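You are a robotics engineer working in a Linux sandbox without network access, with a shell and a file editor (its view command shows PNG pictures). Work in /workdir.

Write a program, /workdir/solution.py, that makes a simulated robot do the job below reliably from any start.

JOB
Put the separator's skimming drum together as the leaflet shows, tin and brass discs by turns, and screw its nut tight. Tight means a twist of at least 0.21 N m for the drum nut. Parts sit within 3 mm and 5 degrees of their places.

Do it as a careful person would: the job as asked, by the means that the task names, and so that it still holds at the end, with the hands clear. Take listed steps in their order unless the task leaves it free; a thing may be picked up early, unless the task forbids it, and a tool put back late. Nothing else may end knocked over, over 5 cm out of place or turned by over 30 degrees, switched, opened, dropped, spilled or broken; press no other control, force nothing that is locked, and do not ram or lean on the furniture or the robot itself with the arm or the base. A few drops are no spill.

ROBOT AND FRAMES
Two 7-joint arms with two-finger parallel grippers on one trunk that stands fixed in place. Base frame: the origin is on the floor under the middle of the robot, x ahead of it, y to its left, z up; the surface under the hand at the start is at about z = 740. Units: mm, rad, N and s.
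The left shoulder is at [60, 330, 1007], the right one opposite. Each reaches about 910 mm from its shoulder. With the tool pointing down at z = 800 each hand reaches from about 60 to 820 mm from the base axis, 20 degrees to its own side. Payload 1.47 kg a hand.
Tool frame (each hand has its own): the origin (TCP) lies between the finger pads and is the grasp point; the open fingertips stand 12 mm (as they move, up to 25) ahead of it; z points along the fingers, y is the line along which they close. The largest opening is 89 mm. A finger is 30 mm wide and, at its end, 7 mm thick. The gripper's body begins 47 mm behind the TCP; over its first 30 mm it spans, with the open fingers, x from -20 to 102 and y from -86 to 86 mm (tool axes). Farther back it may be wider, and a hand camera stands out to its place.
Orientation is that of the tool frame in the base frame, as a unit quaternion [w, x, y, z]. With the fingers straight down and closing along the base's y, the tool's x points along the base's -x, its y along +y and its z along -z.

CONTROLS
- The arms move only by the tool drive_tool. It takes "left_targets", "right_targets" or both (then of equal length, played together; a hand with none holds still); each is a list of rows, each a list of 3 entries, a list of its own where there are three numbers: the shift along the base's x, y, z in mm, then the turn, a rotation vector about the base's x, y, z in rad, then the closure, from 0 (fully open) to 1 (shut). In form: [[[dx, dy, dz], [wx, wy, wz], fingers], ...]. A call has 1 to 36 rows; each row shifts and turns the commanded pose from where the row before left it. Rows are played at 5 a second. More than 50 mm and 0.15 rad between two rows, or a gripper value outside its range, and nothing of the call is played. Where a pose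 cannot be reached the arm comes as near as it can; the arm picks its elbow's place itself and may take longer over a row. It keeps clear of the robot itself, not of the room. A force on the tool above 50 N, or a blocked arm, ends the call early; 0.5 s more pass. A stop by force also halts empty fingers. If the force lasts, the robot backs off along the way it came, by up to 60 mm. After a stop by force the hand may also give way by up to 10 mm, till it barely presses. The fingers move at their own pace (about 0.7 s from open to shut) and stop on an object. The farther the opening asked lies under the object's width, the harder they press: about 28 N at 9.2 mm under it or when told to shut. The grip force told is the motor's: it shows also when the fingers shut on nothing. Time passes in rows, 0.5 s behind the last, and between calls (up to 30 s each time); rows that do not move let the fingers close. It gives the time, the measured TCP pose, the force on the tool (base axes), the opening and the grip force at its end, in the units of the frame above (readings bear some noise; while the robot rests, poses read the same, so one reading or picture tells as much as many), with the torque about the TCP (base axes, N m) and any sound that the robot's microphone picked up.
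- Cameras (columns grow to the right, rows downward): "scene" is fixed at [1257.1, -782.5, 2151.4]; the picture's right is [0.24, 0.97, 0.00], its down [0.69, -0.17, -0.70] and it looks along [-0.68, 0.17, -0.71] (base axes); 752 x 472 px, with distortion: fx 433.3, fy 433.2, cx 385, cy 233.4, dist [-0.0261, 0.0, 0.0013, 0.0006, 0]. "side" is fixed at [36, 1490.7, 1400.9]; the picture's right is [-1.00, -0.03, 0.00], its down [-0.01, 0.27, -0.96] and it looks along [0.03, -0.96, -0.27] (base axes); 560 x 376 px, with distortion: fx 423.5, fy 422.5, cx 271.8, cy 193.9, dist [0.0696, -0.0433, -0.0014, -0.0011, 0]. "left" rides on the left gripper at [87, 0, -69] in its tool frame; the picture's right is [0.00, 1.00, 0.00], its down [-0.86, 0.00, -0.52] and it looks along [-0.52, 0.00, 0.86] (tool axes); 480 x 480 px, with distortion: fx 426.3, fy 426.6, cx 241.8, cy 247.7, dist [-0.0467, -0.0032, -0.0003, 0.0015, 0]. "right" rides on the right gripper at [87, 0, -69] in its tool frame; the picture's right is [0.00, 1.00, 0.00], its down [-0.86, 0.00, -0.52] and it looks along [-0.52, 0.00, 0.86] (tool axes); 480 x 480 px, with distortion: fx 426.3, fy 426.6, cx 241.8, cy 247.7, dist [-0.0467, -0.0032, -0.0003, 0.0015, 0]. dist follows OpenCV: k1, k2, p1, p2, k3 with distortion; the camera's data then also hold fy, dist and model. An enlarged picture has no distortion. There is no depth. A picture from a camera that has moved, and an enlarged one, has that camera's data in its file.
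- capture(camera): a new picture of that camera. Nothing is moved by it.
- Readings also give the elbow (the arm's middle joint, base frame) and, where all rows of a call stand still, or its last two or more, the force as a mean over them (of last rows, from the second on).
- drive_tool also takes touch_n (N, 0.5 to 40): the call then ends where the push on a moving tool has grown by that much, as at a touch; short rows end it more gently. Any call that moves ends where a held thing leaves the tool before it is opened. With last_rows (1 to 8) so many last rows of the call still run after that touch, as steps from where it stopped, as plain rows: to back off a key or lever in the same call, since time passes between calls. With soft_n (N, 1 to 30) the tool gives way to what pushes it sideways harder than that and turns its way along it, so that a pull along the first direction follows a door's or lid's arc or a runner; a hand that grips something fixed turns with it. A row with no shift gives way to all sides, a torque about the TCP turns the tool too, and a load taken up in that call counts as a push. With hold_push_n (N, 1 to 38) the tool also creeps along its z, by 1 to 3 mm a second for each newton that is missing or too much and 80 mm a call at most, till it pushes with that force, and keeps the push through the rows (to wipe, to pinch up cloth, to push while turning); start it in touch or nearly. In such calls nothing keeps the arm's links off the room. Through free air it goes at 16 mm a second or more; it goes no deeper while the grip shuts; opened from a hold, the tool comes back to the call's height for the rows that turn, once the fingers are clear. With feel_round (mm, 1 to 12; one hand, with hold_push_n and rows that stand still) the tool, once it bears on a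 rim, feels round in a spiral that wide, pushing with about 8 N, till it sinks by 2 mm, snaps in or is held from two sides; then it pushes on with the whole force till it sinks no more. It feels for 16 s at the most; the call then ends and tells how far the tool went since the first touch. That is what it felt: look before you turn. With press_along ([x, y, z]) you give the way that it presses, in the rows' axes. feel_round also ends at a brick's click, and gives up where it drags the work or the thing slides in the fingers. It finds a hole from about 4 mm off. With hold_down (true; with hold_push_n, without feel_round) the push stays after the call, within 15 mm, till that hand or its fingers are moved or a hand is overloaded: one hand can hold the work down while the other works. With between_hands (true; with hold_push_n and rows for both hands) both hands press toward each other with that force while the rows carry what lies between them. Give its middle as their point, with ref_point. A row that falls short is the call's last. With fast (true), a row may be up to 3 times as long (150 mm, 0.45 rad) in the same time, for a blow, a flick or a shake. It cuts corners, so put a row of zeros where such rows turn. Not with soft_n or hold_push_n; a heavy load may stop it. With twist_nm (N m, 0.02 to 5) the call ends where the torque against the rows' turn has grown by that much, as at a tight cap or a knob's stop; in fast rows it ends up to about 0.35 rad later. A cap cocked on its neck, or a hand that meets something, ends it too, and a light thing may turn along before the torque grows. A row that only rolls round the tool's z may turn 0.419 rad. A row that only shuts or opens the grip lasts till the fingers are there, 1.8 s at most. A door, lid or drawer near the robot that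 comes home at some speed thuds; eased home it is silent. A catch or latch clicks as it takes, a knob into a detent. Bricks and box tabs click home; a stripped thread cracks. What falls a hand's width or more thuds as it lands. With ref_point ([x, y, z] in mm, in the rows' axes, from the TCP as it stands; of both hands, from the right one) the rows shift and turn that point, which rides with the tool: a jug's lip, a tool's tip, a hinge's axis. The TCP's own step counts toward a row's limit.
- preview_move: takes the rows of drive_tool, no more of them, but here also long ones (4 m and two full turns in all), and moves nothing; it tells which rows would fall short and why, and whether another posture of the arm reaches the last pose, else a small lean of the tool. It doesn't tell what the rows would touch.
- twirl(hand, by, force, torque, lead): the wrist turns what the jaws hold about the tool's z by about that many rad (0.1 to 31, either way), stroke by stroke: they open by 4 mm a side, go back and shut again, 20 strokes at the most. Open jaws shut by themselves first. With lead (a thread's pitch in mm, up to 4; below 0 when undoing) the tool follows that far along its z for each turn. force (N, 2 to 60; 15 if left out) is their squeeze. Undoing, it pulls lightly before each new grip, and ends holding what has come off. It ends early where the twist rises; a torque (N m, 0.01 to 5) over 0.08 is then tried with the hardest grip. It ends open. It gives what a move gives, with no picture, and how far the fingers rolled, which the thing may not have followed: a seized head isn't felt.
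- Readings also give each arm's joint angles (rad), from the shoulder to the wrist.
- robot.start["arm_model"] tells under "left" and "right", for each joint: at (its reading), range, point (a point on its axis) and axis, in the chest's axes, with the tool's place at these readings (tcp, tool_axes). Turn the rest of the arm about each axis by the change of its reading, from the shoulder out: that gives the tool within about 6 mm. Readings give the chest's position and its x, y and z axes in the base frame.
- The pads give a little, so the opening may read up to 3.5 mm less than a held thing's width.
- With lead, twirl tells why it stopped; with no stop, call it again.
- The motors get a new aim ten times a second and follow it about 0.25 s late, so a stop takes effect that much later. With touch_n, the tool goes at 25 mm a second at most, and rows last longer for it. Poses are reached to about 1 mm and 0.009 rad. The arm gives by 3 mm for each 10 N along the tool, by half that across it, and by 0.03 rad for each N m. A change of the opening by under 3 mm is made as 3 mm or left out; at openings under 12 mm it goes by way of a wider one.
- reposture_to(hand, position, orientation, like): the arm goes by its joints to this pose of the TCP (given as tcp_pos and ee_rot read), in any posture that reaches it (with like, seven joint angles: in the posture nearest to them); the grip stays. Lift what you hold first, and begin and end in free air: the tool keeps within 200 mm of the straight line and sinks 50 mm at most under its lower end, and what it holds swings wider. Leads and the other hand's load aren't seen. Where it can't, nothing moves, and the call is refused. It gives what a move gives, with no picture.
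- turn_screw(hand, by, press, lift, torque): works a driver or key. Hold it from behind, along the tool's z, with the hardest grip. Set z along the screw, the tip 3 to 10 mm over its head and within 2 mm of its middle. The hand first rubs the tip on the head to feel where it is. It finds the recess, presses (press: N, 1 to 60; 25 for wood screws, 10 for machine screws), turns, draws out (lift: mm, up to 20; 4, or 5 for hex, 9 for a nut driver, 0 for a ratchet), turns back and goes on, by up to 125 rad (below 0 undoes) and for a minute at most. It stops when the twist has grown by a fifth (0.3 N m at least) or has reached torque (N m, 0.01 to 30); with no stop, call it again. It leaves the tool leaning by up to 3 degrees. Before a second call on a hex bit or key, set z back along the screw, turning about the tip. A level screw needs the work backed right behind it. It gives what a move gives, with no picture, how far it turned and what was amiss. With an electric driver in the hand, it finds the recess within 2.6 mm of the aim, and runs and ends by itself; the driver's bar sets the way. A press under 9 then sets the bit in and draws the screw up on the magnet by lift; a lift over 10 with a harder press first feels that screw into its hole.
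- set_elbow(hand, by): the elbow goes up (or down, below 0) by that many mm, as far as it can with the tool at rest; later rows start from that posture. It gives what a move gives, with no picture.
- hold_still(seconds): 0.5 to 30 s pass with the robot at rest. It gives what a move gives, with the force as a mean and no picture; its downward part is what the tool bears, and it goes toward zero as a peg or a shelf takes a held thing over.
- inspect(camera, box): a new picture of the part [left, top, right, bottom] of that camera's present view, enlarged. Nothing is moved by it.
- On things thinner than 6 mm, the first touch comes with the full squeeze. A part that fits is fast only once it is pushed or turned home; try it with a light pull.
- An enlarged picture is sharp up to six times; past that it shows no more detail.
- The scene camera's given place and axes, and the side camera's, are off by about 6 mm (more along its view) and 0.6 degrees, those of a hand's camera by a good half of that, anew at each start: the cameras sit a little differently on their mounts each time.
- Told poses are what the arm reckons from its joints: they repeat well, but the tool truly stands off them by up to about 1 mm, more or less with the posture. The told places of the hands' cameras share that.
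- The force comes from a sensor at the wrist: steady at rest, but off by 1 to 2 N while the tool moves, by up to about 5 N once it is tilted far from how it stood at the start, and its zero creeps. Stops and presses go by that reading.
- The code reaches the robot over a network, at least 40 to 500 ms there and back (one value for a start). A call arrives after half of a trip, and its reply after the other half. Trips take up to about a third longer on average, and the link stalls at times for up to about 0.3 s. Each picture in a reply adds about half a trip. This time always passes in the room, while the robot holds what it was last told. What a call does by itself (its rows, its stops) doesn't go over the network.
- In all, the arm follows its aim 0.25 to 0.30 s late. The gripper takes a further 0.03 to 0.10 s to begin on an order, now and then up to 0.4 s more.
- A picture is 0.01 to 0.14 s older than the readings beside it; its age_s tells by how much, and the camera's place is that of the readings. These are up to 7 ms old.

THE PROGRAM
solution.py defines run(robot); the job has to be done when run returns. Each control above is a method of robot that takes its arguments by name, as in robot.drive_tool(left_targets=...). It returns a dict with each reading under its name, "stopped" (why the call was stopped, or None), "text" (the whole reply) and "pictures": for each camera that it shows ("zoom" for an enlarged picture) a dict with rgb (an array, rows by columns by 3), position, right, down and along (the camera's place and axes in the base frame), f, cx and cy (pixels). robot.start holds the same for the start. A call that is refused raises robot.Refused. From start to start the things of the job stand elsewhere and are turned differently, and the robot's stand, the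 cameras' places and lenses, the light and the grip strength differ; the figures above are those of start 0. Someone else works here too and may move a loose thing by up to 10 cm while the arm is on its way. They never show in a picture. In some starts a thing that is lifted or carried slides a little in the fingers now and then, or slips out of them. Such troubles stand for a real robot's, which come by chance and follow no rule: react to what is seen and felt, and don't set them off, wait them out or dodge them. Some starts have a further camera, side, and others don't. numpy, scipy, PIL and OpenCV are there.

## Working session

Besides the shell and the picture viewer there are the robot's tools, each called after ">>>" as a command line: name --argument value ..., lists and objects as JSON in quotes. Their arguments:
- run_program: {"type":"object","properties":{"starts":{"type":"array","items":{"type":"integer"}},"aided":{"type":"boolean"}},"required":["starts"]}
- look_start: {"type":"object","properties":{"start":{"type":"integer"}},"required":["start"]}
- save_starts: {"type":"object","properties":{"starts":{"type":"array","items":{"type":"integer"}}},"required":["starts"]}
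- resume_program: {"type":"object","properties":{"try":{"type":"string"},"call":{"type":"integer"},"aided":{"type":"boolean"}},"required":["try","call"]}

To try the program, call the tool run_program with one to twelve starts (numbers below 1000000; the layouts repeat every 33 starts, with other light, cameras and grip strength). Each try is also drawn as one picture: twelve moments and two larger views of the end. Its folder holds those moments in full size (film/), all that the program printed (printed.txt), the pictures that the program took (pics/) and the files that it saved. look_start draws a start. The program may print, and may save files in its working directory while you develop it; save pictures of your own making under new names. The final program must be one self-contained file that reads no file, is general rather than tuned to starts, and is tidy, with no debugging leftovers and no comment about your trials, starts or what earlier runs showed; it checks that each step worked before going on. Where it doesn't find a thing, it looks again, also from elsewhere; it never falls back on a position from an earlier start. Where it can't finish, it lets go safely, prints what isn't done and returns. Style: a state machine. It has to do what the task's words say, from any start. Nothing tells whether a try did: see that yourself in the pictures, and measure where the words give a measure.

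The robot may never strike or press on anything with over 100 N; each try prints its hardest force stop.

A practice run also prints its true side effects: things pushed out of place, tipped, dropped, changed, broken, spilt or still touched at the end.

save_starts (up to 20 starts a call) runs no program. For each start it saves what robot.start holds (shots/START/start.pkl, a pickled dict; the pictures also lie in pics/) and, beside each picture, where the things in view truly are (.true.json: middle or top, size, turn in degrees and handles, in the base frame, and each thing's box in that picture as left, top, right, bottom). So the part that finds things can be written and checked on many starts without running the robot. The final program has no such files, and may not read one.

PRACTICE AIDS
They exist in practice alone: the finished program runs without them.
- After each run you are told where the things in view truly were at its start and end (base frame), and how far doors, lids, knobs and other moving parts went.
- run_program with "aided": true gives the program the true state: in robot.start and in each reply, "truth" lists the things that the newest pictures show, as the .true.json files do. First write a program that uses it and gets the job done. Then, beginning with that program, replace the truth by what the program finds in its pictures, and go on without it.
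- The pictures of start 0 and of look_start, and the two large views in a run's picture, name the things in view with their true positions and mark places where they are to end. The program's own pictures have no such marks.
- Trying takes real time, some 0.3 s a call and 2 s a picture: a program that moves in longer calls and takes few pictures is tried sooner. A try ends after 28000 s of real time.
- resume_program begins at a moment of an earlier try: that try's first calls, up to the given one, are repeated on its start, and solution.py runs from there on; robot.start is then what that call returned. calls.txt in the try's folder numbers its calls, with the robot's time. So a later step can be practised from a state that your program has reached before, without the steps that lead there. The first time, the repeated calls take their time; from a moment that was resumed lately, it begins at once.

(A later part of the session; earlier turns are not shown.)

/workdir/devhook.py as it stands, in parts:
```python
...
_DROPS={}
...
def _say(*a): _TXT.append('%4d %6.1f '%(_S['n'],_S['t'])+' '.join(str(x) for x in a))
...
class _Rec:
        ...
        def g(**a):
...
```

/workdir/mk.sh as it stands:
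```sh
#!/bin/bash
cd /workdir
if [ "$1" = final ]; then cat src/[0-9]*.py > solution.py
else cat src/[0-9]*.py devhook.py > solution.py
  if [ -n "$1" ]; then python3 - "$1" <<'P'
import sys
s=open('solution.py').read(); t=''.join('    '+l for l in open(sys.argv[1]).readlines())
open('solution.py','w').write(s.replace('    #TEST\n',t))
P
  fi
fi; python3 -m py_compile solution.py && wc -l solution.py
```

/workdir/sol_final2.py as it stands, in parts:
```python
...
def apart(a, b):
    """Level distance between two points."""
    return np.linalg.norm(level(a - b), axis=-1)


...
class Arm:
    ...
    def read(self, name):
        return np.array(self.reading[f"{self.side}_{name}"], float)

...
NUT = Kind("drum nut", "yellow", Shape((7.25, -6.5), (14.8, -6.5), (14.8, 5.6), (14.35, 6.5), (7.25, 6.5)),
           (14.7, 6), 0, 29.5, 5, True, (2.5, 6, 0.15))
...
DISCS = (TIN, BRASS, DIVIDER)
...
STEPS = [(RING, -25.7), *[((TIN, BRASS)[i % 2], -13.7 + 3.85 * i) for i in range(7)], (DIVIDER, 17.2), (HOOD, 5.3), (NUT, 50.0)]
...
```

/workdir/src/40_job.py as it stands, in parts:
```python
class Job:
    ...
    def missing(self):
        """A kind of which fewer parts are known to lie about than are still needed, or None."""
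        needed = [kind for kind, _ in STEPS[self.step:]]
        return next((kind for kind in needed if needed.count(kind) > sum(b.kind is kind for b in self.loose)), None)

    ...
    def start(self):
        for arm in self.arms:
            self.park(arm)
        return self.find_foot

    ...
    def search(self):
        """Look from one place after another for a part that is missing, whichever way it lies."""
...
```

```bash
cd /workdir && cat > t_drop4.txt <<'E'
_r=_random.Random(round(float(robot.start['left_tcp_pos'][0])*10))
_d=lambda:_r.choice([('carry',1,_r.uniform(.05,.95)),('carry',1,_r.uniform(.05,.95)),('carry',1,_r.uniform(.55,.95)),('lift',2,_r.uniform(.3,1)),('align',1,_r.uniform(.1,.6))])
for _k in range(11): _DROPS[_k]=[_d() for _ in range({0:6,9:4,10:3}.get(_k,2))]
_lost=job.lost
def lost():
    job.tries=0; job.failed=[]; return _lost()
job.lost=lost
def screw():
    job.step+=1; return job.finish
job.screw=screw
_gu=job.give_up
def give_up():
    k=job.kind; _say('GAVEUP',k.name,'missing',job.missing() and job.missing().name,'tries',job.tries)
    if job.held or k is NUT or job.missing() not in (None,k): return _gu()
    job.loose=[b for b in job.loose if b.kind is not k or any(apart(b.p,g.p)<5 for g in job.pegs)]
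    del STEPS[job.step]
    for i in range(job.step,len(STEPS)):
        if k in DISCS and STEPS[i][0] in DISCS: STEPS[i]=(STEPS[i][0],STEPS[i][1]-3.85)
    for i in range(job.step,10): _DROPS[i]=_DROPS[i+1]
    job.tries=job.jams=0; job.failed=[]
    return job.choose
job.give_up=give_up
E
cat > drops.py <<'E'
import sys,re,glob,collections
tot=collections.Counter(); 
for d in sorted(x for a in sys.argv[1:] if a[0]!='-' for x in glob.glob(f'runs/{a}_start*')):
    try: L=open(d+'/trace.txt').read().split('\n')
    except FileNotFoundError: print(d,'no trace'); continue
    eps=[]; cur=None; step=None
    for l in L:
        w=l.split()
        if len(w)<3: continue
        if 'induced drop' in l:
            cur=dict(n=int(w[0]),step=step,seq=[],end=int(w[0]),at=re.search(r'\[.*?\]',l).group(0)); eps.append(cur); continue
        if re.fullmatch(r'[A-Z_]+',w[2]) and w[2]!='GAVEUP' and len(w)>3:
            st=int(w[3])
            if cur and (st!=cur['step']): cur['seq'].append('OK'); cur=None
            step=st
            if cur: cur['seq'].append(w[2][:3].lower()); cur['end']=int(w[0])
        if w[2]=='GAVEUP':
            if cur: cur['seq'].append('GAVEUP '+' '.join(w[3:])); cur=None
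            else: print(d,l)
        if 'Traceback' in l: print(d,'CRASH')
    for e in eps:
        bad=any('GAVEUP' in s for s in e['seq']); n=e['end']-e['n']
        tot['drops']+=1; tot['bad']+=bad
        s=' '.join(e['seq']).replace('cho app gri lif','PICK').replace('cho sea','S').replace('car ali ins rel che','PUT')
        s=re.sub(r'((?:\w+ ){1,4}?)\1{2,}',lambda m:'(%s)x%d '%(m.group(1).strip(),len(m.group(0))//len(m.group(1))),s)
        if bad or n>75 or '-v' in sys.argv: print(d[5:],'step',e['step'],'call',e['n'],'+%d'%n,e['at'],s[:330])
print(dict(tot))
E
./mk.sh t_drop4.txt
```

```text
1313 solution.py
```

>>> run_program --starts '[200,201,202,203]' --aided true

```text
start 200: the program ran to its end; ended at 1730 s after 914 calls; force stops 0; side effects: drum nut on the floor; picture: runs/048_start200/film.png
truly, at the start (base frame, mm): sealing ring middle [730.0, 130.0, 762.0], turned -90.0 degrees; tin disc middle [555.0, 125.0, 775.0], turned -90.0 degrees; brass disc middle [555.0, -105.0, 775.0], turned -90.0 degrees; tin disc middle [555.0, 215.0, 775.0], turned -90.0 degrees; brass disc middle [555.0, -195.0, 775.0], turned -90.0 degrees; tin disc middle [640.0, 125.0, 775.0], turned -90.0 degrees; brass disc middle [640.0, -105.0, 775.0], turned -90.0 degrees; tin disc middle [640.0, 215.0, 775.0], turned -90.0 degrees; dividing disc middle [640.0, -195.0, 779.0], turned -90.0 degrees; drum hood middle [730.0, -84.0, 781.0], turned -56.0 degrees; drum nut middle [772.0, 40.0, 758.0], turned 51.0 degrees; drum foot middle [600.0, 10.0, 800.0], turned -90.0 degrees; drying board middle [640.0, 10.0, 763.0], turned -90.0 degrees
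truly, at the end (base frame, mm): brass disc middle [600.0, 10.0, 797.0], turned -92.0 degrees; brass disc middle [600.0, 10.0, 805.0], turned 26.0 degrees; brass disc middle [600.0, 10.0, 789.0], turned 125.0 degrees; dividing disc middle [600.0, 10.0, 817.0], turned 31.0 degrees; drum hood middle [599.0, 10.0, 805.0], turned -55.0 degrees; work kitchen light switch middle [901.0, 510.0, 1100.0], turned to 14.0 degrees (shut 0.0, open 14.0); hall light switch middle [901.0, 605.0, 1100.0], turned to 14.0 degrees (shut 0.0, open 14.0); key dish middle [765.0, 740.0, 856.0], turned -77.0 degrees
truly, parts that move: work kitchen light switch turns from 0 (shut) to 14 (open) degrees: 14 at the start, 14 to 14 on the way, 14 at the end; hall light switch turns from 0 (shut) to 14 (open) degrees: 14 at the start, 14 to 14 on the way, 14 at the end; brown mailer lid turns from 90 (shut) to 0 (open) degrees: 0 at the start, 0 to 0 on the way, 0 at the end; brown mailer right front ear turns from 90 (shut) to 0 (open) degrees: -0 at the start, -0 to -0 on the way, -0 at the end; brown mailer right outer wall turns from 90 (shut) to 0 (open) degrees: 0 at the start, 0 to 0 on the way, 0 at the end; brown mailer right back ear turns from 90 (shut) to 0 (open) degrees: 0 at the start, 0 to 0 on the way, 0 at the end
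Not done: drum nut and tightening the nut
give_up 10 1727.0
step 10

start 201: the program ran to its end; ended at 1948 s after 1082 calls; force stops 0; side effects: none; picture: runs/048_start201/film.png
truly, at the start (base frame, mm): sealing ring middle [730.0, 80.0, 762.0], turned -90.0 degrees; tin disc middle [555.0, 75.0, 775.0], turned -90.0 degrees; brass disc middle [555.0, -155.0, 775.0], turned -90.0 degrees; tin disc middle [555.0, 165.0, 775.0], turned -90.0 degrees; brass disc middle [555.0, -245.0, 775.0], turned -90.0 degrees; tin disc middle [640.0, 75.0, 775.0], turned -90.0 degrees; brass disc middle [640.0, -155.0, 775.0], turned -90.0 degrees; tin disc middle [640.0, 165.0, 775.0], turned -90.0 degrees; dividing disc middle [640.0, -245.0, 779.0], turned -90.0 degrees; drum hood middle [748.0, -127.0, 781.0], turned 95.0 degrees; drum nut middle [764.0, -36.0, 758.0], turned -62.0 degrees; drum foot middle [600.0, -40.0, 800.0], turned -90.0 degrees; drying board middle [640.0, -40.0, 763.0], turned -90.0 degrees
truly, at the end (base frame, mm): sealing ring middle [599.0, -41.0, 774.0], turned -29.0 degrees; brass disc middle [600.0, -40.0, 798.0], turned 34.0 degrees; tin disc middle [694.0, -41.0, 767.0], turned 142.0 degrees; brass disc middle [677.0, -64.0, 764.0], turned 100.0 degrees; brass disc middle [600.0, -40.0, 790.0], turned 152.0 degrees; dividing disc middle [687.0, -6.0, 768.0], turned 41.0 degrees; drum hood middle [600.0, -40.0, 805.0], turned 93.0 degrees; drum nut middle [600.0, -40.0, 850.0], turned 59.0 degrees; work kitchen light switch middle [901.0, 460.0, 1100.0], turned to 14.0 degrees (shut 0.0, open 14.0); key dish middle [765.0, 690.0, 856.0], turned -77.0 degrees; hall light switch middle [901.0, 555.0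, 1100.0], turned to 14.0 degrees (shut 0.0, open 14.0); drum foot middle [600.0, -40.0, 800.0], turned -90.0 degrees; shoe brush drawer middle [709.0, 705.0, 739.0], slid to 0.0 (shut 0.0, open 192.0); drying board middle [640.0, -40.0, 763.0], turned -90.0 degrees
truly, parts that move: work kitchen light switch turns from 0 (shut) to 14 (open) degrees: 14 at the start, 14 to 14 on the way, 14 at the end; hall light switch turns from 0 (shut) to 14 (open) degrees: 14 at the start, 14 to 14 on the way, 14 at the end; shoe brush drawer slides from 0 (shut) to 192 (open) mm: 0 at the start, 0 to 0 on the way, 0 at the end; brown mailer left front ear turns from 90 (shut) to 0 (open) degrees: -0 at the start, -0 to -0 on the way, -0 at the end; brown mailer front wall turns from 90 (shut) to 0 (open) degrees: 0 at the start, 0 to 0 on the way, 0 at the end; brown mailer back wall turns from 90 (shut) to 0 (open) degrees: 0 at the start, 0 to 0 on the way, 0 at the end; brown mailer lid turns from 90 (shut) to 0 (open) degrees: 0 at the start, 0 to 0 on the way, 0 at the end; brown mailer right outer wall turns from 90 (shut) to 0 (open) degrees: 0 at the start, 0 to 0 on the way, 0 at the end
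step 11

start 202: the program ran to its end; ended at 1801 s after 1053 calls; force stops 0; side effects: none; picture: runs/048_start202/film.png
truly, at the start (base frame, mm): sealing ring middle [730.0, 130.0, 762.0], turned -90.0 degrees; tin disc middle [555.0, 125.0, 775.0], turned -90.0 degrees; brass disc middle [555.0, -105.0, 775.0], turned -90.0 degrees; tin disc middle [555.0, 215.0, 775.0], turned -90.0 degrees; brass disc middle [555.0, -195.0, 775.0], turned -90.0 degrees; tin disc middle [640.0, 125.0, 775.0], turned -90.0 degrees; brass disc middle [640.0, -105.0, 775.0], turned -90.0 degrees; tin disc middle [640.0, 215.0, 775.0], turned -90.0 degrees; dividing disc middle [640.0, -195.0, 779.0], turned -90.0 degrees; drum hood middle [757.0, -155.0, 781.0], turned -106.0 degrees; drum nut middle [767.0, 30.0, 758.0], turned -73.0 degrees; drum foot middle [600.0, 10.0, 800.0], turned -90.0 degrees
truly, at the end (base frame, mm): sealing ring middle [599.0, 10.0, 774.0], turned -37.0 degrees; tin disc middle [600.0, 10.0, 793.0], turned -87.0 degrees; brass disc middle [542.0, -46.0, 761.0], turned -50.0 degrees; tin disc middle [600.0, 9.0, 805.0], turned -77.0 degrees; brass disc middle [600.0, 9.0, 801.0], turned 161.0 degrees; tin disc middle [601.0, 10.0, 786.0], turned 30.0 degrees; brass disc middle [601.0, 10.0, 789.0], turned -83.0 degrees; tin disc middle [600.0, 9.0, 797.0], turned -87.0 degrees; dividing disc middle [600.0, 10.0, 813.0], turned 171.0 degrees; drum hood middle [356.0, -393.0, 773.0], turned 74.0 degrees; drum nut middle [600.0, 10.0, 850.0], turned -136.0 degrees; work kitchen light switch middle [901.0, 510.0, 1100.0], turned to 14.0 degrees (shut 0.0, open 14.0)
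truly, parts that move: work kitchen light switch turns from 0 (shut) to 14 (open) degrees: 14 at the start, 14 to 14 on the way, 14 at the end; hall light switch turns from 0 (shut) to 14 (open) degrees: 14 at the start, 14 to 14 on the way, 14 at the end
give_up 4 957.1
give_up 8 1662.7
step 9

start 203: the program ran to its end; ended at 1658 s after 880 calls; force stops 0; side effects: drum nut is still touched; picture: runs/048_start203/film.png
truly, at the start (base frame, mm): sealing ring middle [730.0, 180.0, 762.0], turned -90.0 degrees; tin disc middle [555.0, 175.0, 775.0], turned -90.0 degrees; brass disc middle [555.0, -55.0, 775.0], turned -90.0 degrees; tin disc middle [555.0, 265.0, 775.0], turned -90.0 degrees; brass disc middle [555.0, -145.0, 775.0], turned -90.0 degrees; tin disc middle [640.0, 175.0, 775.0], turned -90.0 degrees; brass disc middle [640.0, -55.0, 775.0], turned -90.0 degrees; tin disc middle [640.0, 265.0, 775.0], turned -90.0 degrees; dividing disc middle [640.0, -145.0, 779.0], turned -90.0 degrees; drum hood middle [737.0, -79.0, 781.0], turned -80.0 degrees; drum nut middle [775.0, 12.0, 758.0], turned -38.0 degrees; drum foot middle [600.0, 60.0, 800.0], turned -90.0 degrees; drying board middle [640.0, 60.0, 763.0], turned -90.0 degrees
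truly, at the end (base frame, mm): sealing ring middle [601.0, 60.0, 774.0], turned -84.0 degrees; tin disc middle [600.0, 61.0, 793.0], turned 151.0 degrees; brass disc middle [600.0, 61.0, 797.0], turned -91.0 degrees; tin disc middle [600.0, 61.0, 809.0], turned -98.0 degrees; brass disc middle [600.0, 61.0, 805.0], turned 149.0 degrees; tin disc middle [601.0, 61.0, 786.0], turned -94.0 degrees; brass disc middle [601.0, 61.0, 789.0], turned -88.0 degrees; tin disc middle [600.0, 61.0, 801.0], turned -91.0 degrees; dividing disc middle [601.0, 61.0, 817.0], turned -100.0 degrees; drum hood middle [601.0, 61.0, 805.0], turned -77.0 degrees; drum nut middle [125.0, -25.0, 146.0], turned 127.0 degrees; drum foot middle [600.0, 60.0, 800.0], turned -90.0 degrees; drying board middle [640.0, 60.0, 763.0], turned -90.0 degrees
Not done: drum nut and tightening the nut
give_up 10 1655.3
step 10
```

```bash
cd /workdir && python3 drops.py 048
```

```text
048_start200 step 10 call 887 +26 [567.7, 8.7, 886.3] los S giv GAVEUP drum nut missing drum nut tries 1
048_start201 step 1 call 167 +84 [601.7, 15.3, 894.2] los S nud che nud che S PICK PUT OK
048_start201 step 7 call 662 +91 [599.7, -39.3, 869.4] los che S (cho app)x13 PICK tur car ali
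048_start202 step 2 call 245 +84 [562.8, 20.4, 879.2] los S (cho app)x17 PICK
048_start202 step 4 call 481 +115 [607.4, 12.9, 870.5] los che S (cho app)x23 cho giv GAVEUP brass disc missing None tries 25
048_start202 step 8 call 924 +42 [604.3, 10.1, 887.7] los che cho app S giv GAVEUP drum hood missing drum hood tries 2
048_start203 step 10 call 853 +26 [565.6, 41.2, 887.4] los S giv GAVEUP drum nut missing drum nut tries 1
{'drops': 98, 'bad': 4}
```

```bash
cd /workdir && python3 drops.py 048 -v | grep start201 | tail -9 | cut -c1-260; grep -n "yaws" runs/048_start201/trace.txt | tail -22 | cut -c1-170
```

```text
048_start201 step 7 call 754 +46 [599.2, -39.1, 871.2] los che S PICK tur PUT OK
048_start201 step 8 call 811 +17 [639.0, -242.6, 883.7] los S PICK car
048_start201 step 8 call 829 +34 [584.9, -126.4, 881.6] los S PICK tur PUT OK
048_start201 step 9 call 876 +26 [564.3, -40.1, 894.0] los S PICK
048_start201 step 9 call 904 +18 [586.8, -41.1, 908.6] los che PICK
048_start201 step 9 call 924 +1 [599.8, -39.9, 907.6] los che OK
048_start201 step 10 call 940 +31 [601.8, -37.3, 881.3] los che S PICK car ali
048_start201 step 10 call 972 +70 [600.3, -38.5, 881.5] los che S cho app gri PICK car set S PICK car ali
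048_start201 step 10 call 1043 +38 [602.8, -39.4, 880.7] los che S PICK PUT scr OK
823: 638 1143.3    yaws [(786, -88), (790, 150), (794, 152), (798, 31), (802, -93), (806, -6)]
833: 645 1153.5    yaws [(786, -87), (790, 150), (794, 152), (798, 31), (802, -93), (806, 29)]
835: 646 1154.9    yaws [(786, -87), (790, 150), (793, 152), (797, 31), (801, -93), (805, 29)]
853: 657 1171.6    yaws [(786, -87), (789, 150), (793, 152), (797, 31), (801, -93), (805, 29)]
864: 662 1179.6    yaws [(786, -87), (789, 150), (793, 152), (797, 31), (801, -93), (805, 28)]
1001: 754 1340.8    yaws [(786, -87), (789, 150), (793, 152), (797, 31), (801, -94), (805, 25)]
1047: 795 1429.7    yaws [(786, -87), (789, 150), (793, 152), (797, 31), (801, -94), (805, 25), (863, 29)]
1051: 797 1432.3    yaws [(786, -87), (789, 150), (793, 152), (797, 31), (801, -94), (805, 25), (834, 29)]
1053: 798 1434.5    yaws [(786, -87), (789, 150), (793, 152), (797, 31), (801, -94), (805, 25), (814, 29)]
1056: 799 1435.9    yaws [(786, -87), (789, 150), (793, 152), (797, 31), (801, -94), (805, 25), (809, 28)]
1138: 858 1541.7    yaws [(786, -87), (789, 150), (793, 152), (797, 31), (801, -94), (805, 25), (809, 28), (866, 149)]
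1142: 860 1544.3    yaws [(786, -87), (790, 150), (793, 152), (797, 31), (801, -94), (805, 25), (809, 28), (839, 151)]
1144: 861 1546.3    yaws [(786, -87), (790, 150), (794, 152), (798, 31), (802, -94), (806, 25), (810, 27), (822, 151)]
1147: 862 1547.7    yaws [(786, -87), (789, 150), (793, 152), (797, 31), (801, -94), (805, 25), (809, 27), (817, 147)]
1166: 876 1570.0    yaws [(786, -87), (790, 152), (793, 155), (797, 34), (801, -86), (805, 34), (809, 35), (817, 154)]
1205: 902 1629.7    yaws [(786, -87), (789, 152), (793, 154), (798, 34), (802, -87), (806, 34), (810, 34), (818, 153)]
1208: 903 1630.7    yaws [(786, -87), (790, 152), (794, 154), (798, 34), (802, -87), (826, 34), (830, 34), (838, 153)]
1210: 904 1633.1    yaws [(786, -87), (790, 152), (793, 154), (797, 34), (801, -87), (838, 56), (839, 52)]
1230: 922 1668.1    yaws [(786, -87), (789, 152), (793, 154), (797, 34), (801, -87), (838, 55), (839, 51)]
1233: 923 1669.1    yaws [(786, -87), (790, 152), (794, 154), (798, 34), (802, -87)]
1415:1077 1937.3    yaws [(786, -87), (790, 152), (794, 155), (798, 34), (802, -87)]
1418:1078 1938.7    yaws [(786, -87), (790, 152), (794, 155), (798, 34), (802, -86)]
```

```bash
cd /workdir && awk '$1>=481 && $1<=520' runs/048_start202/trace.txt | grep -v yaws | cut -c1-160 | head -60
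```

```text
 481  787.9     drive_tool right [607.4, 12.9, 870.5] F [0.0, 0.5, 0.1] w 44.5 gf 0.0 induced drop  
 481  787.9 LOST 4 try 2
 483  790.3 CHECK 4 try 0
 485  792.1   pic 156 drum foot [600.2   9.3 799.7] d [-0.2  0.1  0. ] tilt 0.0 q 0.74 grey err [-0.8  0.3 -0.3] (tilt 0 yaw -90.0)
 485  792.1   pic 156 brass disc [600.7   9.9 795.3] d [ 0.5  0.6 -2.2] tilt 2.0 q 0.66 grey err [-0.3 -0.1  5.3] (tilt 0 yaw -88.0)
 487  795.1   pic 157 drum foot [600.5   9.6 800. ] d [0.3 0.3 0.4] tilt 0.0 q 0.79 grey err [-0.5  0.6  0. ] (tilt 0 yaw -90.0)
 487  795.1   pic 156 brass disc [600.6   9.9 794.7] d [ 0.1  0.3 -3.1] tilt 1.2 q 0.68 grey err [-0.4 -0.1  4.7] (tilt 0 yaw -88.0)
 489  799.9   pic 158 drum foot [600.6   9.  799.7] d [ 0.1 -0.6 -0.3] tilt 0.0 q 0.78 grey err [-0.4  0.  -0.3] (tilt 0 yaw -90.0)
 489  799.9   pic 156 brass disc [600.7   9.8 794.9] d [ 0.1  0.7 -2.7] tilt 1.0 q 0.73 grey err [-0.3 -0.2  4.9] (tilt 0 yaw -88.0)
 493  804.9   pic*2 159 brass disc [600.7   9.8 794. ] d [ 0.1  0.8 -8.6] tilt 0.2 q 0.73 grey err [-0.3 -0.2  4. ] (tilt 0 yaw -88.0)
 493  804.9   pic*2 159 brass disc [600.7   9.8 794. ] d [  0.1   0.8 -43.2] tilt 0.3 q 0.73 grey err [-0.3 -0.2  4. ] (tilt 0 yaw -88.0)
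 493  804.9 CHOOSE 4 try 0
 493  804.9 SEARCH 4 try 1
 495  815.2   pic*1 161 brass disc [538.9 -23.6 764. ] d [-0.2 -0.4 -2.7] tilt 18.6 q 0.96 yellow err [0.9 0.4 3. ] (tilt 180 yaw -30.0)
 495  815.2   pic*1 161 brass disc [730.6 128.1 773.7] d [ 2.1 -0.5  7. ] tilt 91.0 q 0.41 red err [129.6 118.1 -16.3] (tilt 0 yaw -88.0)
 495  815.2   pic*1 161 brass disc [644.  134.4 768.4] d [2.8 9.4 1.6] tilt 115.6 q 0.39 grey err [ 43.  124.4 -21.6] (tilt 0 yaw -88.0)
 495  815.2   pic*1 161 brass disc [545.9 130.8 760.7] d [-11.3   8.5  -6. ] tilt 112.5 q 0.34 grey err [-55.1 120.8 -29.3] (tilt 0 yaw -88.0)
 495  815.2   pic*1 161 brass disc [ 654.1 -113.6  766. ] d [10.9 -9.  -0.8] tilt 108.9 q 0.34 grey err [99.1 81.4 -9. ] (tilt 0 yaw -90.0)
 499  824.6   pic*2 162 brass disc [537.9 -23.9 761.6] d [-1.  -0.3 -2.4] tilt 179.6 q 0.72 yellow err [-0.1  0.1  0.6] (tilt 180 yaw -30.0)
 499  824.6   dots 162 None
 499  824.6 CHOOSE 4 try 1
 499  824.6   grasp left [538.3 -23.5 785.3] z [   2.    1. -100.] x [-87. -50.  -3.] 0
 499  824.6 APPROACH 4 try 2
 502  837.0   pic 164 brass disc [539.1 -23.5 757.4] d [ 1.2  0.4 -4.3] tilt 178.3 q 0.74 yellow err [ 1.1  0.5 -3.6] (tilt 180 yaw -30.0)
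 502  837.0   dots 164 None
 504  838.5   pic 165 brass disc [537.3 -24.5 761.3] d [-1.9 -1.   3.9] tilt 179.7 q 0.79 yellow err [-0.7 -0.5  0.3] (tilt 180 yaw -30.0)
 504  838.5   dots 165 None
 504  838.5 CHOOSE 4 try 2
 504  838.5   grasp left [537.8 -24.2 784.9] z [   2.    2. -100.] x [-87. -50.  -3.] 0
 504  838.5 APPROACH 4 try 3
 506  841.8   pic 166 brass disc [538.6 -23.1 757. ] d [ 1.4  1.4 -4.2] tilt 178.8 q 0.68 yellow err [ 0.6  0.9 -4. ] (tilt 180 yaw -30.0)
 506  841.8   dots 166 None
 508  843.5   pic 167 brass disc [537.4 -24.5 761.3] d [-1.2 -1.5  4.2] tilt 179.7 q 0.80 yellow err [-0.6 -0.5  0.3] (tilt 180 yaw -30.0)
 508  843.5   dots 167 None
 508  843.5 CHOOSE 4 try 3
 508  843.5   grasp left [538.  -24.3 784.9] z [   2.    1. -100.] x [-87. -50.  -3.] 0
 508  843.5 APPROACH 4 try 4
 510  846.7   pic 168 brass disc [539.1 -23.1 756.4] d [ 1.7  1.4 -4.9] tilt 178.5 q 0.72 yellow err [ 1.1  0.9 -4.6] (tilt 180 yaw -30.0)
 510  846.7   dots 168 None
 512  848.5   pic 169 brass disc [537.3 -24.6 761.4] d [-1.7 -1.5  5. ] tilt 179.6 q 0.81 yellow err [-0.7 -0.6  0.4] (tilt 180 yaw -30.0)
 512  848.5   dots 169 None
 512  848.5 CHOOSE 4 try 4
 512  848.5   grasp left [537.9 -24.3 785. ] z [   2.    2. -100.] x [-87. -50.  -3.] 0
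 512  848.5 APPROACH 4 try 5
 514  851.9   pic 170 brass disc [538.6 -23.6 757.2] d [ 1.3  1.  -4.2] tilt 178.6 q 0.70 yellow err [ 0.6  0.4 -3.8] (tilt 180 yaw -30.0)
 514  851.9   dots 170 None
 516  853.7   pic 171 brass disc [537.5 -24.7 761.5] d [-1.1 -1.2  4.2] tilt 179.7 q 0.82 yellow err [-0.5 -0.7  0.5] (tilt 180 yaw -30.0)
 516  853.7   dots 171 None
 516  853.7 CHOOSE 4 try 5
 516  853.7   grasp left [538.  -24.5 785.1] z [   2.    1. -100.] x [-87. -50.  -3.] 0
 516  853.7 APPROACH 4 try 6
 518  857.0   pic 172 brass disc [539.  -23.6 757.6] d [ 1.5  1.1 -3.9] tilt 177.8 q 0.74 yellow err [ 1.   0.4 -3.4] (tilt 180 yaw -30.0)
 518  857.0   dots 172 None
 520  858.7   pic 173 brass disc [537.4 -24.5 761.4] d [-1.6 -0.9  3.8] tilt 179.7 q 0.80 yellow err [-0.6 -0.5  0.4] (tilt 180 yaw -30.0)
 520  858.7   dots 173 None
 520  858.7 CHOOSE 4 try 6
 520  858.7   grasp left [538.  -24.2 785. ] z [   2.    2. -100.] x [-87. -50.  -3.] 0
 520  858.7 APPROACH 4 try 7
```

```bash
cd /workdir && awk '$1>=874 && $1<=928' runs/048_start201/trace.txt | grep -v "dots" | cut -c1-165 | head -80; cat vp.py
```

```text
 874 1564.8     drive_tool right [750.1, -125.3, 814.2] F [0.0, -1.2, -0.7] w 64.7 gf 23.7   
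 875 1566.2     drive_tool right [750.0, -125.2, 891.9] F [-0.2, -1.0, -0.7] w 64.7 gf 23.1   
 875 1566.2 CARRY 9 try 1
 876 1570.0    yaws [(786, -87), (790, 152), (793, 155), (797, 34), (801, -86), (805, 34), (809, 35), (817, 154)]
 876 1570.0     drive_tool right [564.3, -40.1, 894.0] F [0.2, -0.9, 0.2] w 55.2 gf 0.1 induced drop  
 876 1570.0 LOST 9 try 1
 877 1571.3 CHOOSE 9 try 0
 877 1571.3 SEARCH 9 try 1
 879 1573.3   pic*1 251 drum hood [592.9 -42.4 759.3] d [ 2.9 -0.2 -6.8] tilt 135.9 q 0.41 grey err [  9.9   0.6 -68.7] (tilt 34 yaw 88.0)
 879 1573.3   pic*1 251 drum hood [416.5 148.4 766.1] d [0. 0. 0.] tilt 0.0 q 0.00 grey err [-166.5  191.4  -61.9] (tilt 34 yaw 88.0)
 879 1573.3   pic*1 251 drum hood [ 437.8 -242.7  757.8] d [ -4.1 -11.1  -8.3] tilt 14.7 q 0.00 grey err [-145.2 -199.7  -70.2] (tilt 34 yaw 88.0)
 879 1573.3   pic*1 251 drum hood [775.5 125.6 762.7] d [-4.1 -8.9 -3.4] tilt 68.0 q 0.37 grey err [192.5 168.6 -65.3] (tilt 34 yaw 88.0)
 879 1573.3   pic*1 251 drum hood [784.3  26.2 770.9] d [4.8 2.5 4.8] tilt 83.1 q 0.32 grey err [201.3  69.2 -57.1] (tilt 34 yaw 88.0)
 879 1573.3   pic*1 251 drum hood [736.8  27.8 765.3] d [14.6 14.  -0.9] tilt 118.5 q 0.35 grey err [153.8  70.8 -62.7] (tilt 34 yaw 88.0)
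 881 1581.1   pic*1 252 drum hood [574.6 -20.6 762.8] d [ 5.9  1.1 -3.3] tilt 145.8 q 0.30 grey err [ -8.4  22.4 -65.2] (tilt 34 yaw 88.0)
 881 1581.1   pic*1 252 drum hood [ 471.7 -235.7  768. ] d [-3.3 -5.2  1.9] tilt 139.9 q 0.29 grey err [-111.3 -192.7  -60. ] (tilt 34 yaw 88.0)
 881 1581.1   pic*1 252 drum hood [ 470.9 -167.3  767.1] d [-4.1 -0.1  1. ] tilt 89.4 q 0.36 grey err [-112.1 -124.3  -60.9] (tilt 34 yaw 88.0)
 881 1581.1   pic*1 252 drum hood [ 576.3 -390.4  764.9] d [ 3.4  4.3 -1.2] tilt 127.1 q 0.21 grey err [  -6.7 -347.4  -63.1] (tilt 34 yaw 88.0)
 881 1581.1   pic*1 252 drum hood [ 475.2 -377.9  766.1] d [0. 0. 0.] tilt 0.0 q 0.00 grey err [-107.8 -334.9  -61.9] (tilt 34 yaw 88.0)
 881 1581.1   pic*1 252 drum hood [ 656.2 -342.7  768.3] d [-4.3 -6.1  2.2] tilt 71.0 q 0.17 grey err [  73.2 -299.7  -59.7] (tilt 34 yaw 88.0)
 884 1590.8   pic*1 253 drum hood [585.8 -69.1 766.1] d [0. 0. 0.] tilt 0.0 q 0.00 None err [  2.8 -26.1 -61.9] (tilt 34 yaw 88.0)
 884 1590.8   pic*1 253 drum hood [517.1 318.1 766.1] d [0. 0. 0.] tilt 0.0 q 0.00 None err [-65.9 361.1 -61.9] (tilt 34 yaw 88.0)
 884 1590.8   pic*1 253 drum hood [573.5 255.4 764.5] d [-2.2 -4.9 -1.7] tilt 92.8 q 0.31 grey err [ -9.5 298.4 -63.5] (tilt 34 yaw 88.0)
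 884 1590.8   pic*1 253 drum hood [ 478.6 -101.   767. ] d [ 1.9 -5.7  0.9] tilt 77.7 q 0.00 grey err [-104.4  -58.   -61. ] (tilt 34 yaw 88.0)
 884 1590.8   pic*1 253 drum hood [620.2 121.8 774.1] d [18.3  0.4  7.9] tilt 26.1 q 0.23 grey err [ 37.2 164.8 -53.9] (tilt 34 yaw 88.0)
 884 1590.8   pic*1 253 drum hood [714.3  32.9 786.5] d [ 2.2 19.9 20.4] tilt 97.2 q 0.32 grey err [131.3  75.9 -41.5] (tilt 34 yaw 88.0)
 887 1601.2   pic*1 254 drum hood [581.1 -38.3 795.2] d [-4.4  3.1 29. ] tilt 34.7 q 0.46 grey err [ -1.9   4.7 -32.8] (tilt 34 yaw 88.0)
 887 1601.2   pic*1 254 drum hood [805.5  88.4 766.4] d [-2.7  1.6  0.3] tilt 72.4 q 0.40 grey err [222.5 131.4 -61.6] (tilt 34 yaw 88.0)
 887 1601.2   pic*1 254 drum hood [461.3 152.1 766.1] d [0. 0. 0.] tilt 0.0 q 0.00 grey err [-121.7  195.1  -61.9] (tilt 34 yaw 88.0)
 887 1601.2   pic*1 254 drum hood [ 461.  -236.4  767. ] d [-10.6  -0.7   0.9] tilt 113.7 q 0.53 grey err [-122.  -193.4  -61. ] (tilt 34 yaw 88.0)
 887 1601.2   pic*1 254 drum hood [ 375.1 -230.5  766.1] d [0. 0. 0.] tilt 0.0 q 0.00 grey err [-207.9 -187.5  -61.9] (tilt 34 yaw 88.0)
 887 1601.2   pic*1 254 drum hood [599.2 115.6 766.4] d [ 8.6 -1.8  0.3] tilt 118.6 q 0.22 grey err [ 16.2 158.6 -61.6] (tilt 34 yaw 88.0)
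 891 1610.6   pic*2 255 drum hood [ 468.2 -238.6  760.5] d [ 7.3 -2.2 -6.6] tilt 86.4 q 0.14 grey err [-114.8 -195.6  -67.5] (tilt 34 yaw 88.0)
 895 1616.8   pic*2 257 drum hood [581.4 -42.1 828.4] d [ 0.3 -3.9 33.2] tilt 33.0 q 0.58 grey err [-1.6  0.9  0.4] (tilt 34 yaw 88.0)
 895 1616.8 CHOOSE 9 try 1
 895 1616.8   grasp right [586.  -41.  835.8] z [ 54.   9. -84.] x [82. 18. 54.] 0
 895 1616.8 APPROACH 9 try 2
 897 1622.4   pic 259 drum hood [581.6 -42.1 828.4] d [0.3 0.1 0.1] tilt 33.6 q 0.79 grey err [-1.4  0.9  0.4] (tilt 34 yaw 88.0)
 899 1623.8   pic 260 drum hood [581.5 -42.3 828.4] d [-0.1 -0.3 -0. ] tilt 33.5 q 0.79 grey err [-1.5  0.7  0.4] (tilt 34 yaw 88.0)
 899 1623.8 GRIP 9 try 2
 900 1624.8     drive_tool right [586.7, -38.6, 898.4] F [-0.1, -0.9, 0.2] w 80.9 gf 0.0   
 901 1628.3     drive_tool right [585.0, -41.9, 836.2] F [0.1, -1.2, 0.3] w 80.9 gf 0.1   
 902 1629.7    yaws [(786, -87), (789, 152), (793, 154), (798, 34), (802, -87), (806, 34), (810, 34), (818, 153)]
 902 1629.7     drive_tool right [586.6, -41.3, 836.3] F [-0.3, -2.4, 2.8] w 64.7 gf 22.6   
 902 1629.7 LIFT 9 try 2
 903 1630.7    yaws [(786, -87), (790, 152), (794, 154), (798, 34), (802, -87), (826, 34), (830, 34), (838, 153)]
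 903 1630.7     drive_tool right [586.3, -41.2, 865.7] F [-0.6, -1.3, -1.0] w 64.7 gf 22.0   
 904 1633.1    yaws [(786, -87), (790, 152), (793, 154), (797, 34), (801, -87), (838, 56), (839, 52)]
 904 1633.1     drive_tool right [586.8, -41.1, 908.6] F [-0.1, -0.9, 0.0] w 55.2 gf 0.1 induced drop  
 904 1633.1 LOST 9 try 2
 905 1634.5 CHECK 9 try 0
 907 1636.5   pic 261 drum foot [599.1 -39.  800.1] d [-1.   1.3  1. ] tilt 0.0 q 0.60 grey err [-1.9  1.   0.1] (tilt 0 yaw -90.0)
 907 1636.5   pic 261 drum hood [600.5 -36.7 805.2] d [ 1.4  2.3 -0.2] tilt 0.8 q 0.16 grey err [  4.5   5.3 -38.8] (tilt 29 yaw 96.0)
 909 1639.5   pic 262 drum foot [598.8 -39.4 800. ] d [-0.3 -0.4 -0.1] tilt 0.0 q 0.62 grey err [-2.2  0.6 -0. ] (tilt 0 yaw -90.0)
 909 1639.5   pic 261 drum hood [600.6 -40.1 806.9] d [ 1.8 -0.8  1.7] tilt 1.8 q 0.26 grey err [  4.6   1.9 -37.1] (tilt 29 yaw 96.0)
 911 1644.3   pic 263 drum foot [598.6 -38.9 799.7] d [-0.2  0.5 -0.3] tilt 0.0 q 0.68 grey err [-2.4  1.1 -0.3] (tilt 0 yaw -90.0)
 911 1644.3   pic 261 drum hood [600.3 -38.3 805. ] d [ 1.7  0.6 -0.1] tilt 3.2 q 0.19 grey err [  4.3   3.7 -39. ] (tilt 29 yaw 96.0)
 915 1649.3   pic*2 264 drum hood [605.9 -39.3 823. ] d [ 7.3 -0.4 13. ] tilt 151.5 q 0.49 grey err [  9.9   2.7 -21. ] (tilt 29 yaw 96.0)
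 915 1649.3   pic*2 264 drum hood [594.6 -41.2 844.3] d [-4.1 -2.3  7.1] tilt 28.4 q 0.75 grey err [-1.4  0.8  0.3] (tilt 29 yaw 96.0)
 915 1649.3 CHOOSE 9 try 0
 915 1649.3   grasp right [599.7 -39.9 851.3] z [ 47.   8. -88.] x [86. 20. 47.] 0
 915 1649.3 APPROACH 9 try 1
 917 1660.5   pic 266 drum hood [594.2 -40.9 844.4] d [-0.3  0.3  0.1] tilt 28.2 q 0.77 grey err [-1.8  1.1  0.4] (tilt 29 yaw 96.0)
 919 1661.8   pic 267 drum hood [594.3 -41.2 844. ] d [ 0.1 -0.4 -0.3] tilt 28.3 q 0.79 grey err [-1.7  0.8  0. ] (tilt 29 yaw 96.0)
 919 1661.8 GRIP 9 try 1
 920 1662.8     drive_tool right [599.3, -37.9, 913.7] F [-0.3, -1.1, 0.1] w 80.9 gf 0.1   
 921 1666.3     drive_tool right [599.6, -40.2, 851.2] F [-0.1, -1.3, 0.3] w 80.9 gf 0.0   
 922 1668.1    yaws [(786, -87), (789, 152), (793, 154), (797, 34), (801, -87), (838, 55), (839, 51)]
 922 1668.1     drive_tool right [599.5, -40.1, 851.1] F [-0.3, -0.8, 0.3] w 64.7 gf 23.4   
 922 1668.1 LIFT 9 try 1
 923 1669.1    yaws [(786, -87), (790, 152), (794, 154), (798, 34), (802, -87)]
 923 1669.1     drive_tool right [599.3, -40.0, 880.9] F [-0.2, -1.2, -0.6] w 64.7 gf 22.9   
 924 1671.7     drive_tool right [599.8, -39.9, 907.6] F [-0.1, -1.2, 0.2] w 55.2 gf 0.0 induced drop  
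 924 1671.7 LOST 9 try 1
 925 1673.1 CHECK 9 try 0
 927 1674.9   pic 268 drum foot [598.9 -39.  799.9] d [ 0.3 -0.1  0.2] tilt 0.0 q 0.73 grey err [-2.1  1.  -0.1] (tilt 0 yaw -90.0)
 927 1674.9   pic 268 drum hood [599.8 -38.3 806. ] d [0.9 0.7 0.7] tilt 0.2 q 0.83 grey err [-1.2  1.7  1. ] (tilt 0 yaw 92.0)
 927 1674.9 CHOOSE 10 try 0
 927 1674.9   grasp right [763.5 -35.1 785.1] z [ 23.   6. -97.] x [94. 25. 24.] 0
 927 1674.9 APPROACH 10 try 1
from dev import *
KINDS={k.name:k for k in (RING,TIN,BRASS,DIVIDER,HOOD,NUT,FOOT,PEG)}
def show(run,idx,zoom=False):
    log=pickle.load(open(f'runs/{run}/log.pkl','rb')); ims=[]
    for i in idx:
        e=log[i]; v=mkview(e)
        fs=e['fits'][-14:]; bs=[Body(KINDS[f[0]],f[3],f[4]) for f in fs]
        if e['tag']=='find_foot': bs=bs[-1:]
        ims.append(draw(v,bs,txt=f"{i} {e['tag']} "+' '.join('%.2f'%f[5] for f in fs[:3]),box=(bs[0].p,bs[0].shape.radius*1.7) if zoom and bs else None))
    return ims
if __name__=='__main__':
    ims=[]
    for a in sys.argv[2:]:
        run,idx=a.split(':'); z=idx.endswith('z'); ims+=show(run,[int(i) for i in idx.rstrip('z').split(',')],z)
    mont(ims,int(sys.argv[1]))
```

```bash
cd /workdir && python3 - <<'P'
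import glob,re,collections
n=0; ev=[]
for f in sorted(glob.glob('runs/*/trace.txt')):
    L=open(f).read().split('\n')
    if any('induced' in l for l in L): continue
    if not any(' SCREW' in l for l in L): continue
    if sum(' RELEASE' in l for l in L)<9: continue
    n+=1; prev=None
    for l in L:
        w=l.split()
        if len(w)>3 and re.fullmatch('[A-Z_]+',w[2]):
            if w[2]=='LOST': ev.append((f[5:-10],int(w[3]),prev))
            prev=w[2]
print(n,len(ev),ev)
P
awk '$1>=924 && $1<=966' runs/048_start202/trace.txt | grep -v "dots\|yaws" | grep -v "q 0.[0-4]" | cut -c1-165 | head -24
```

```text
22 6 [('028_start14', 10, 'CARRY'), ('028_start18', 10, 'CARRY'), ('037_start101', 10, 'CARRY'), ('041_start60', 9, 'LIFT'), ('044_start65', 7, 'INSERT'), ('044_start66', 1, 'INSERT')]
 924 1554.8     drive_tool right [604.3, 10.1, 887.7] F [-0.4, 0.2, -0.3] w 55.5 gf 0.0 induced drop  
 924 1554.8 LOST 8 try 1
 925 1556.2 CHECK 8 try 0
 927 1557.8   pic 295 drum foot [600.5   9.2 800.1] d [-0.1 -0.   0.1] tilt 0.0 q 0.65 grey err [0.5 0.2 0.1] (tilt 0 yaw -90.0)
 929 1560.8   pic 296 drum foot [600.1   9.5 801. ] d [-0.4  0.3  1. ] tilt 0.0 q 0.54 grey err [0.1 0.5 1. ] (tilt 0 yaw -90.0)
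 929 1560.8   pic 296 drum foot [600.1   9.5 801.1] d [-0.4  0.3  1. ] tilt 0.0 q 0.54 grey err [0.1 0.5 1.1] (tilt 0 yaw -90.0)
 931 1565.7   pic 297 drum foot [600.7   9.4 799.3] d [ 0.1  0.2 -0.8] tilt 0.0 q 0.56 grey err [ 0.7  0.4 -0.7] (tilt 0 yaw -90.0)
 935 1570.7   pic*2 298 drum hood [588.1   5.8 823.9] d [-12.6  -3.6 -12.9] tilt 125.9 q 0.53 grey err [ 18.1   4.8 -14.1] (tilt 55 yaw -94.0)
 935 1570.7 CHOOSE 8 try 0
 935 1570.7   grasp left [580.5   4.3 839.6] z [ 77.  21. -60.] x [56. 23. 79.] 0
 935 1570.7 APPROACH 8 try 1
 938 1587.6 CHOOSE 8 try 1
 938 1587.6 SEARCH 8 try 2
 966 1662.7 GIVE_UP 8 try 2
 966 1662.7 GAVEUP drum hood missing drum hood tries 2
 966 1662.7 CHOOSE 8 try 0
 966 1662.7   grasp left [767.   29.9 780.9] z [ 35.   0. -94.] x [94. -0. 35.] 0
 966 1662.7 APPROACH 8 try 1
```

```bash
cd /workdir && for r in 028_start14 028_start18 037_start101 041_start60; do echo == $r; grep -B7 -A3 " LOST" runs/$r/trace.txt | grep -v "yaws\|dots" | cut -c1-150 | head -12;  grep -A60 " LOST" runs/$r/trace.txt | grep "grasp" | head -1; done; python3 drops.py 048 -v | grep "step 10" | cut -c1-150
```

```text
== 028_start14
 231  353.5     drive_tool right [768.1, -60.9, 804.6] F [0.8, 0.1, -0.1] w 45.3 gf 0.1   
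 232  355.7     drive_tool right [766.4, -60.8, 778.8] F [0.9, 0.0, 0.1] w 45.3 gf 0.1   
 233  357.4     drive_tool right [766.4, -60.7, 779.1] F [1.0, 0.3, 0.5] w 29.2 gf 22.5   
 233  357.4 CARRY 10 try 2
 234  358.5     drive_tool right [766.2, -60.8, 808.4] F [0.8, -0.2, -0.9] w 29.2 gf 22.7   
 235  360.0     drive_tool right [766.0, -61.1, 886.6] F [0.9, 0.0, -0.8] w 29.2 gf 22.7   
 236  361.6     drive_tool right [639.8, -48.5, 888.4] F [1.1, 0.0, -0.3] w 20.5 gf 0.1 row 5 (right hand): the held thing left the tool ['thud'] 
 236  361.6 LOST 10 try 2
 238  364.8 CHECK 10 try 2
 239  364.8   pic 65 drum foot [598.5 -40.3 799.8] d [ 0.6 -0.   1.3] tilt 0.0 q 0.85 grey err [-1.5 -0.3 -0.2] (tilt 0 yaw -90.0)
 239  364.8   pic 65 drum nut [601.8 -40.2 845.2] d [ 3.9  0.1 -3.4] tilt 2.8 q 0.34 grey err [-93.2  15.8  87.2] (tilt 0 yaw -45.0)
 244  373.2   grasp right [691.8 -53.8 776.4] z [  -1.   -0. -100.] x [100.  -0.  -1.] 0
== 028_start18
 232  393.6   pic 64 drum nut [767.9  41.  754.3] d [-1.4  0.2 -1.5] tilt 0.1 q 0.83 yellow err [-2.1  0.  -3.7] (tilt 0 yaw 41.0)
 232  393.6 GRIP 10 try 2
 233  395.1     drive_tool left [768.0, 40.5, 804.9] F [-0.5, -0.3, 0.1] w 45.9 gf 0.0   
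 234  397.3     drive_tool left [769.1, 41.4, 779.8] F [-0.5, -0.6, 0.2] w 45.9 gf 0.0   
 235  399.3     drive_tool left [769.1, 41.4, 780.1] F [-0.5, -0.6, 0.5] w 29.0 gf 20.0   
 235  399.3 CARRY 10 try 2
 236  400.8     drive_tool left [769.0, 40.9, 810.3] F [-0.6, -0.4, -0.2] w 20.1 gf 0.1 row 2 (left hand): the held thing left the tool  
 236  400.8 LOST 10 try 2
 239  407.7 CHECK 10 try 2
 240  407.7   pic 65 drum foot [599.7   9.6 799.1] d [ 0.1 -0.  -0.5] tilt 0.0 q 0.74 grey err [-1.3 -0.4 -0.9] (tilt 0 yaw -90.0)
 240  407.7   pic 65 drum nut [603.6   8.7 846.8] d [ 3.7 -0.9 -2.8] tilt 0.6 q 0.22 grey err [-164.4  -34.3   88.8] (tilt 0 yaw 43.0)
 246  420.6   grasp left [768.8  43.1 781. ] z [ 35.  -0. -94.] x [94.  0. 35.] 0
== 037_start101
 241  372.3     drive_tool left [772.3, 40.0, 780.2] F [-0.2, 0.1, 0.6] w 45.5 gf 0.3 row 9 (left hand): TOUCH  
 242  374.0     drive_tool left [772.0, 39.7, 781.4] F [0.3, 0.0, 1.9] w 29.7 gf 24.8   
 242  374.0 LIFT 10 try 1
 243  375.0     drive_tool left [771.5, 40.2, 809.8] F [0.2, 0.1, -0.4] w 29.7 gf 25.5   
 244  376.5     drive_tool left [771.8, 40.0, 889.7] F [0.0, 0.0, -0.9] w 29.7 gf 25.2   
 244  376.5 CARRY 10 try 1
 245  378.1     drive_tool left [651.8, 22.8, 890.8] F [0.1, 0.1, 0.1] w 19.6 gf 0.1 row 5 (left hand): the held thing left the tool ['thud'] 
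 245  378.1 LOST 10 try 1
 246  379.7 CHOOSE 10 try 1
 246  379.7 SEARCH 10 try 2
 248  381.8   pic*1 63 drum nut [ 642.3 -184.8  765.4] d [ 3.4  4.5 -2.3] tilt 79.9 q 0.29 yellow err [ -50.7 -213.8    7.4] (tilt 0 yaw 45.0)
 252  388.4   grasp left [693.8  28.5 778.6] z [  -1.   -0. -100.] x [100.   1.  -1.] 0
== 041_start60
 282  397.0 GRIP 9 try 1
 283  397.9     drive_tool right [764.7, -123.7, 844.8] F [-0.5, 0.3, -0.2] w 80.9 gf 0.0   
 284  401.2     drive_tool right [764.7, -123.4, 787.6] F [-0.4, 0.3, 0.1] w 80.9 gf 0.1   
 285  403.0     drive_tool right [764.9, -123.6, 787.8] F [0.0, 0.6, 2.2] w 63.9 gf 22.2   
 285  403.0 LIFT 9 try 1
 286  404.0     drive_tool right [764.7, -124.0, 816.4] F [-0.4, 0.0, -0.8] w 63.9 gf 22.0   
 287  405.4     drive_tool right [764.6, -124.3, 895.5] F [-0.7, 0.5, -0.4] w 55.5 gf 0.1 row 4 (right hand): the held thing left the tool  
 287  405.4 LOST 9 try 1
 288  406.8 CHOOSE 9 try 1
 288  406.8 SEARCH 9 try 2
 290  408.8   pic*1 66 drum hood [ 760.6 -125.5  784.1] d [-0.  -1.4 16. ] tilt 0.3 q 0.84 grey err [0.6 0.5 3.1] (tilt 0 yaw -179.0)
 294  418.6   grasp right [ 763.9 -125.1  786.7] z [ 10.   3. -99.] x [96. 27. 11.] 0
048_start200 step 10 call 857 +29 [598.8, 9.7, 882.2] los che S PICK car
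048_start200 step 10 call 887 +26 [567.7, 8.7, 886.3] los S giv GAVEUP drum nut missing drum nut tries 1
048_start201 step 10 call 940 +31 [601.8, -37.3, 881.3] los che S PICK car ali
048_start201 step 10 call 972 +70 [600.3, -38.5, 881.5] los che S cho app gri PICK car set S PICK car ali
048_start201 step 10 call 1043 +38 [602.8, -39.4, 880.7] los che S PICK PUT scr OK
048_start203 step 10 call 817 +17 [773.0, 12.6, 889.5] los S PICK car
048_start203 step 10 call 835 +17 [558.0, 59.2, 892.0] los S PICK car
048_start203 step 10 call 853 +26 [565.6, 41.2, 887.4] los S giv GAVEUP drum nut missing drum nut tries 1
```

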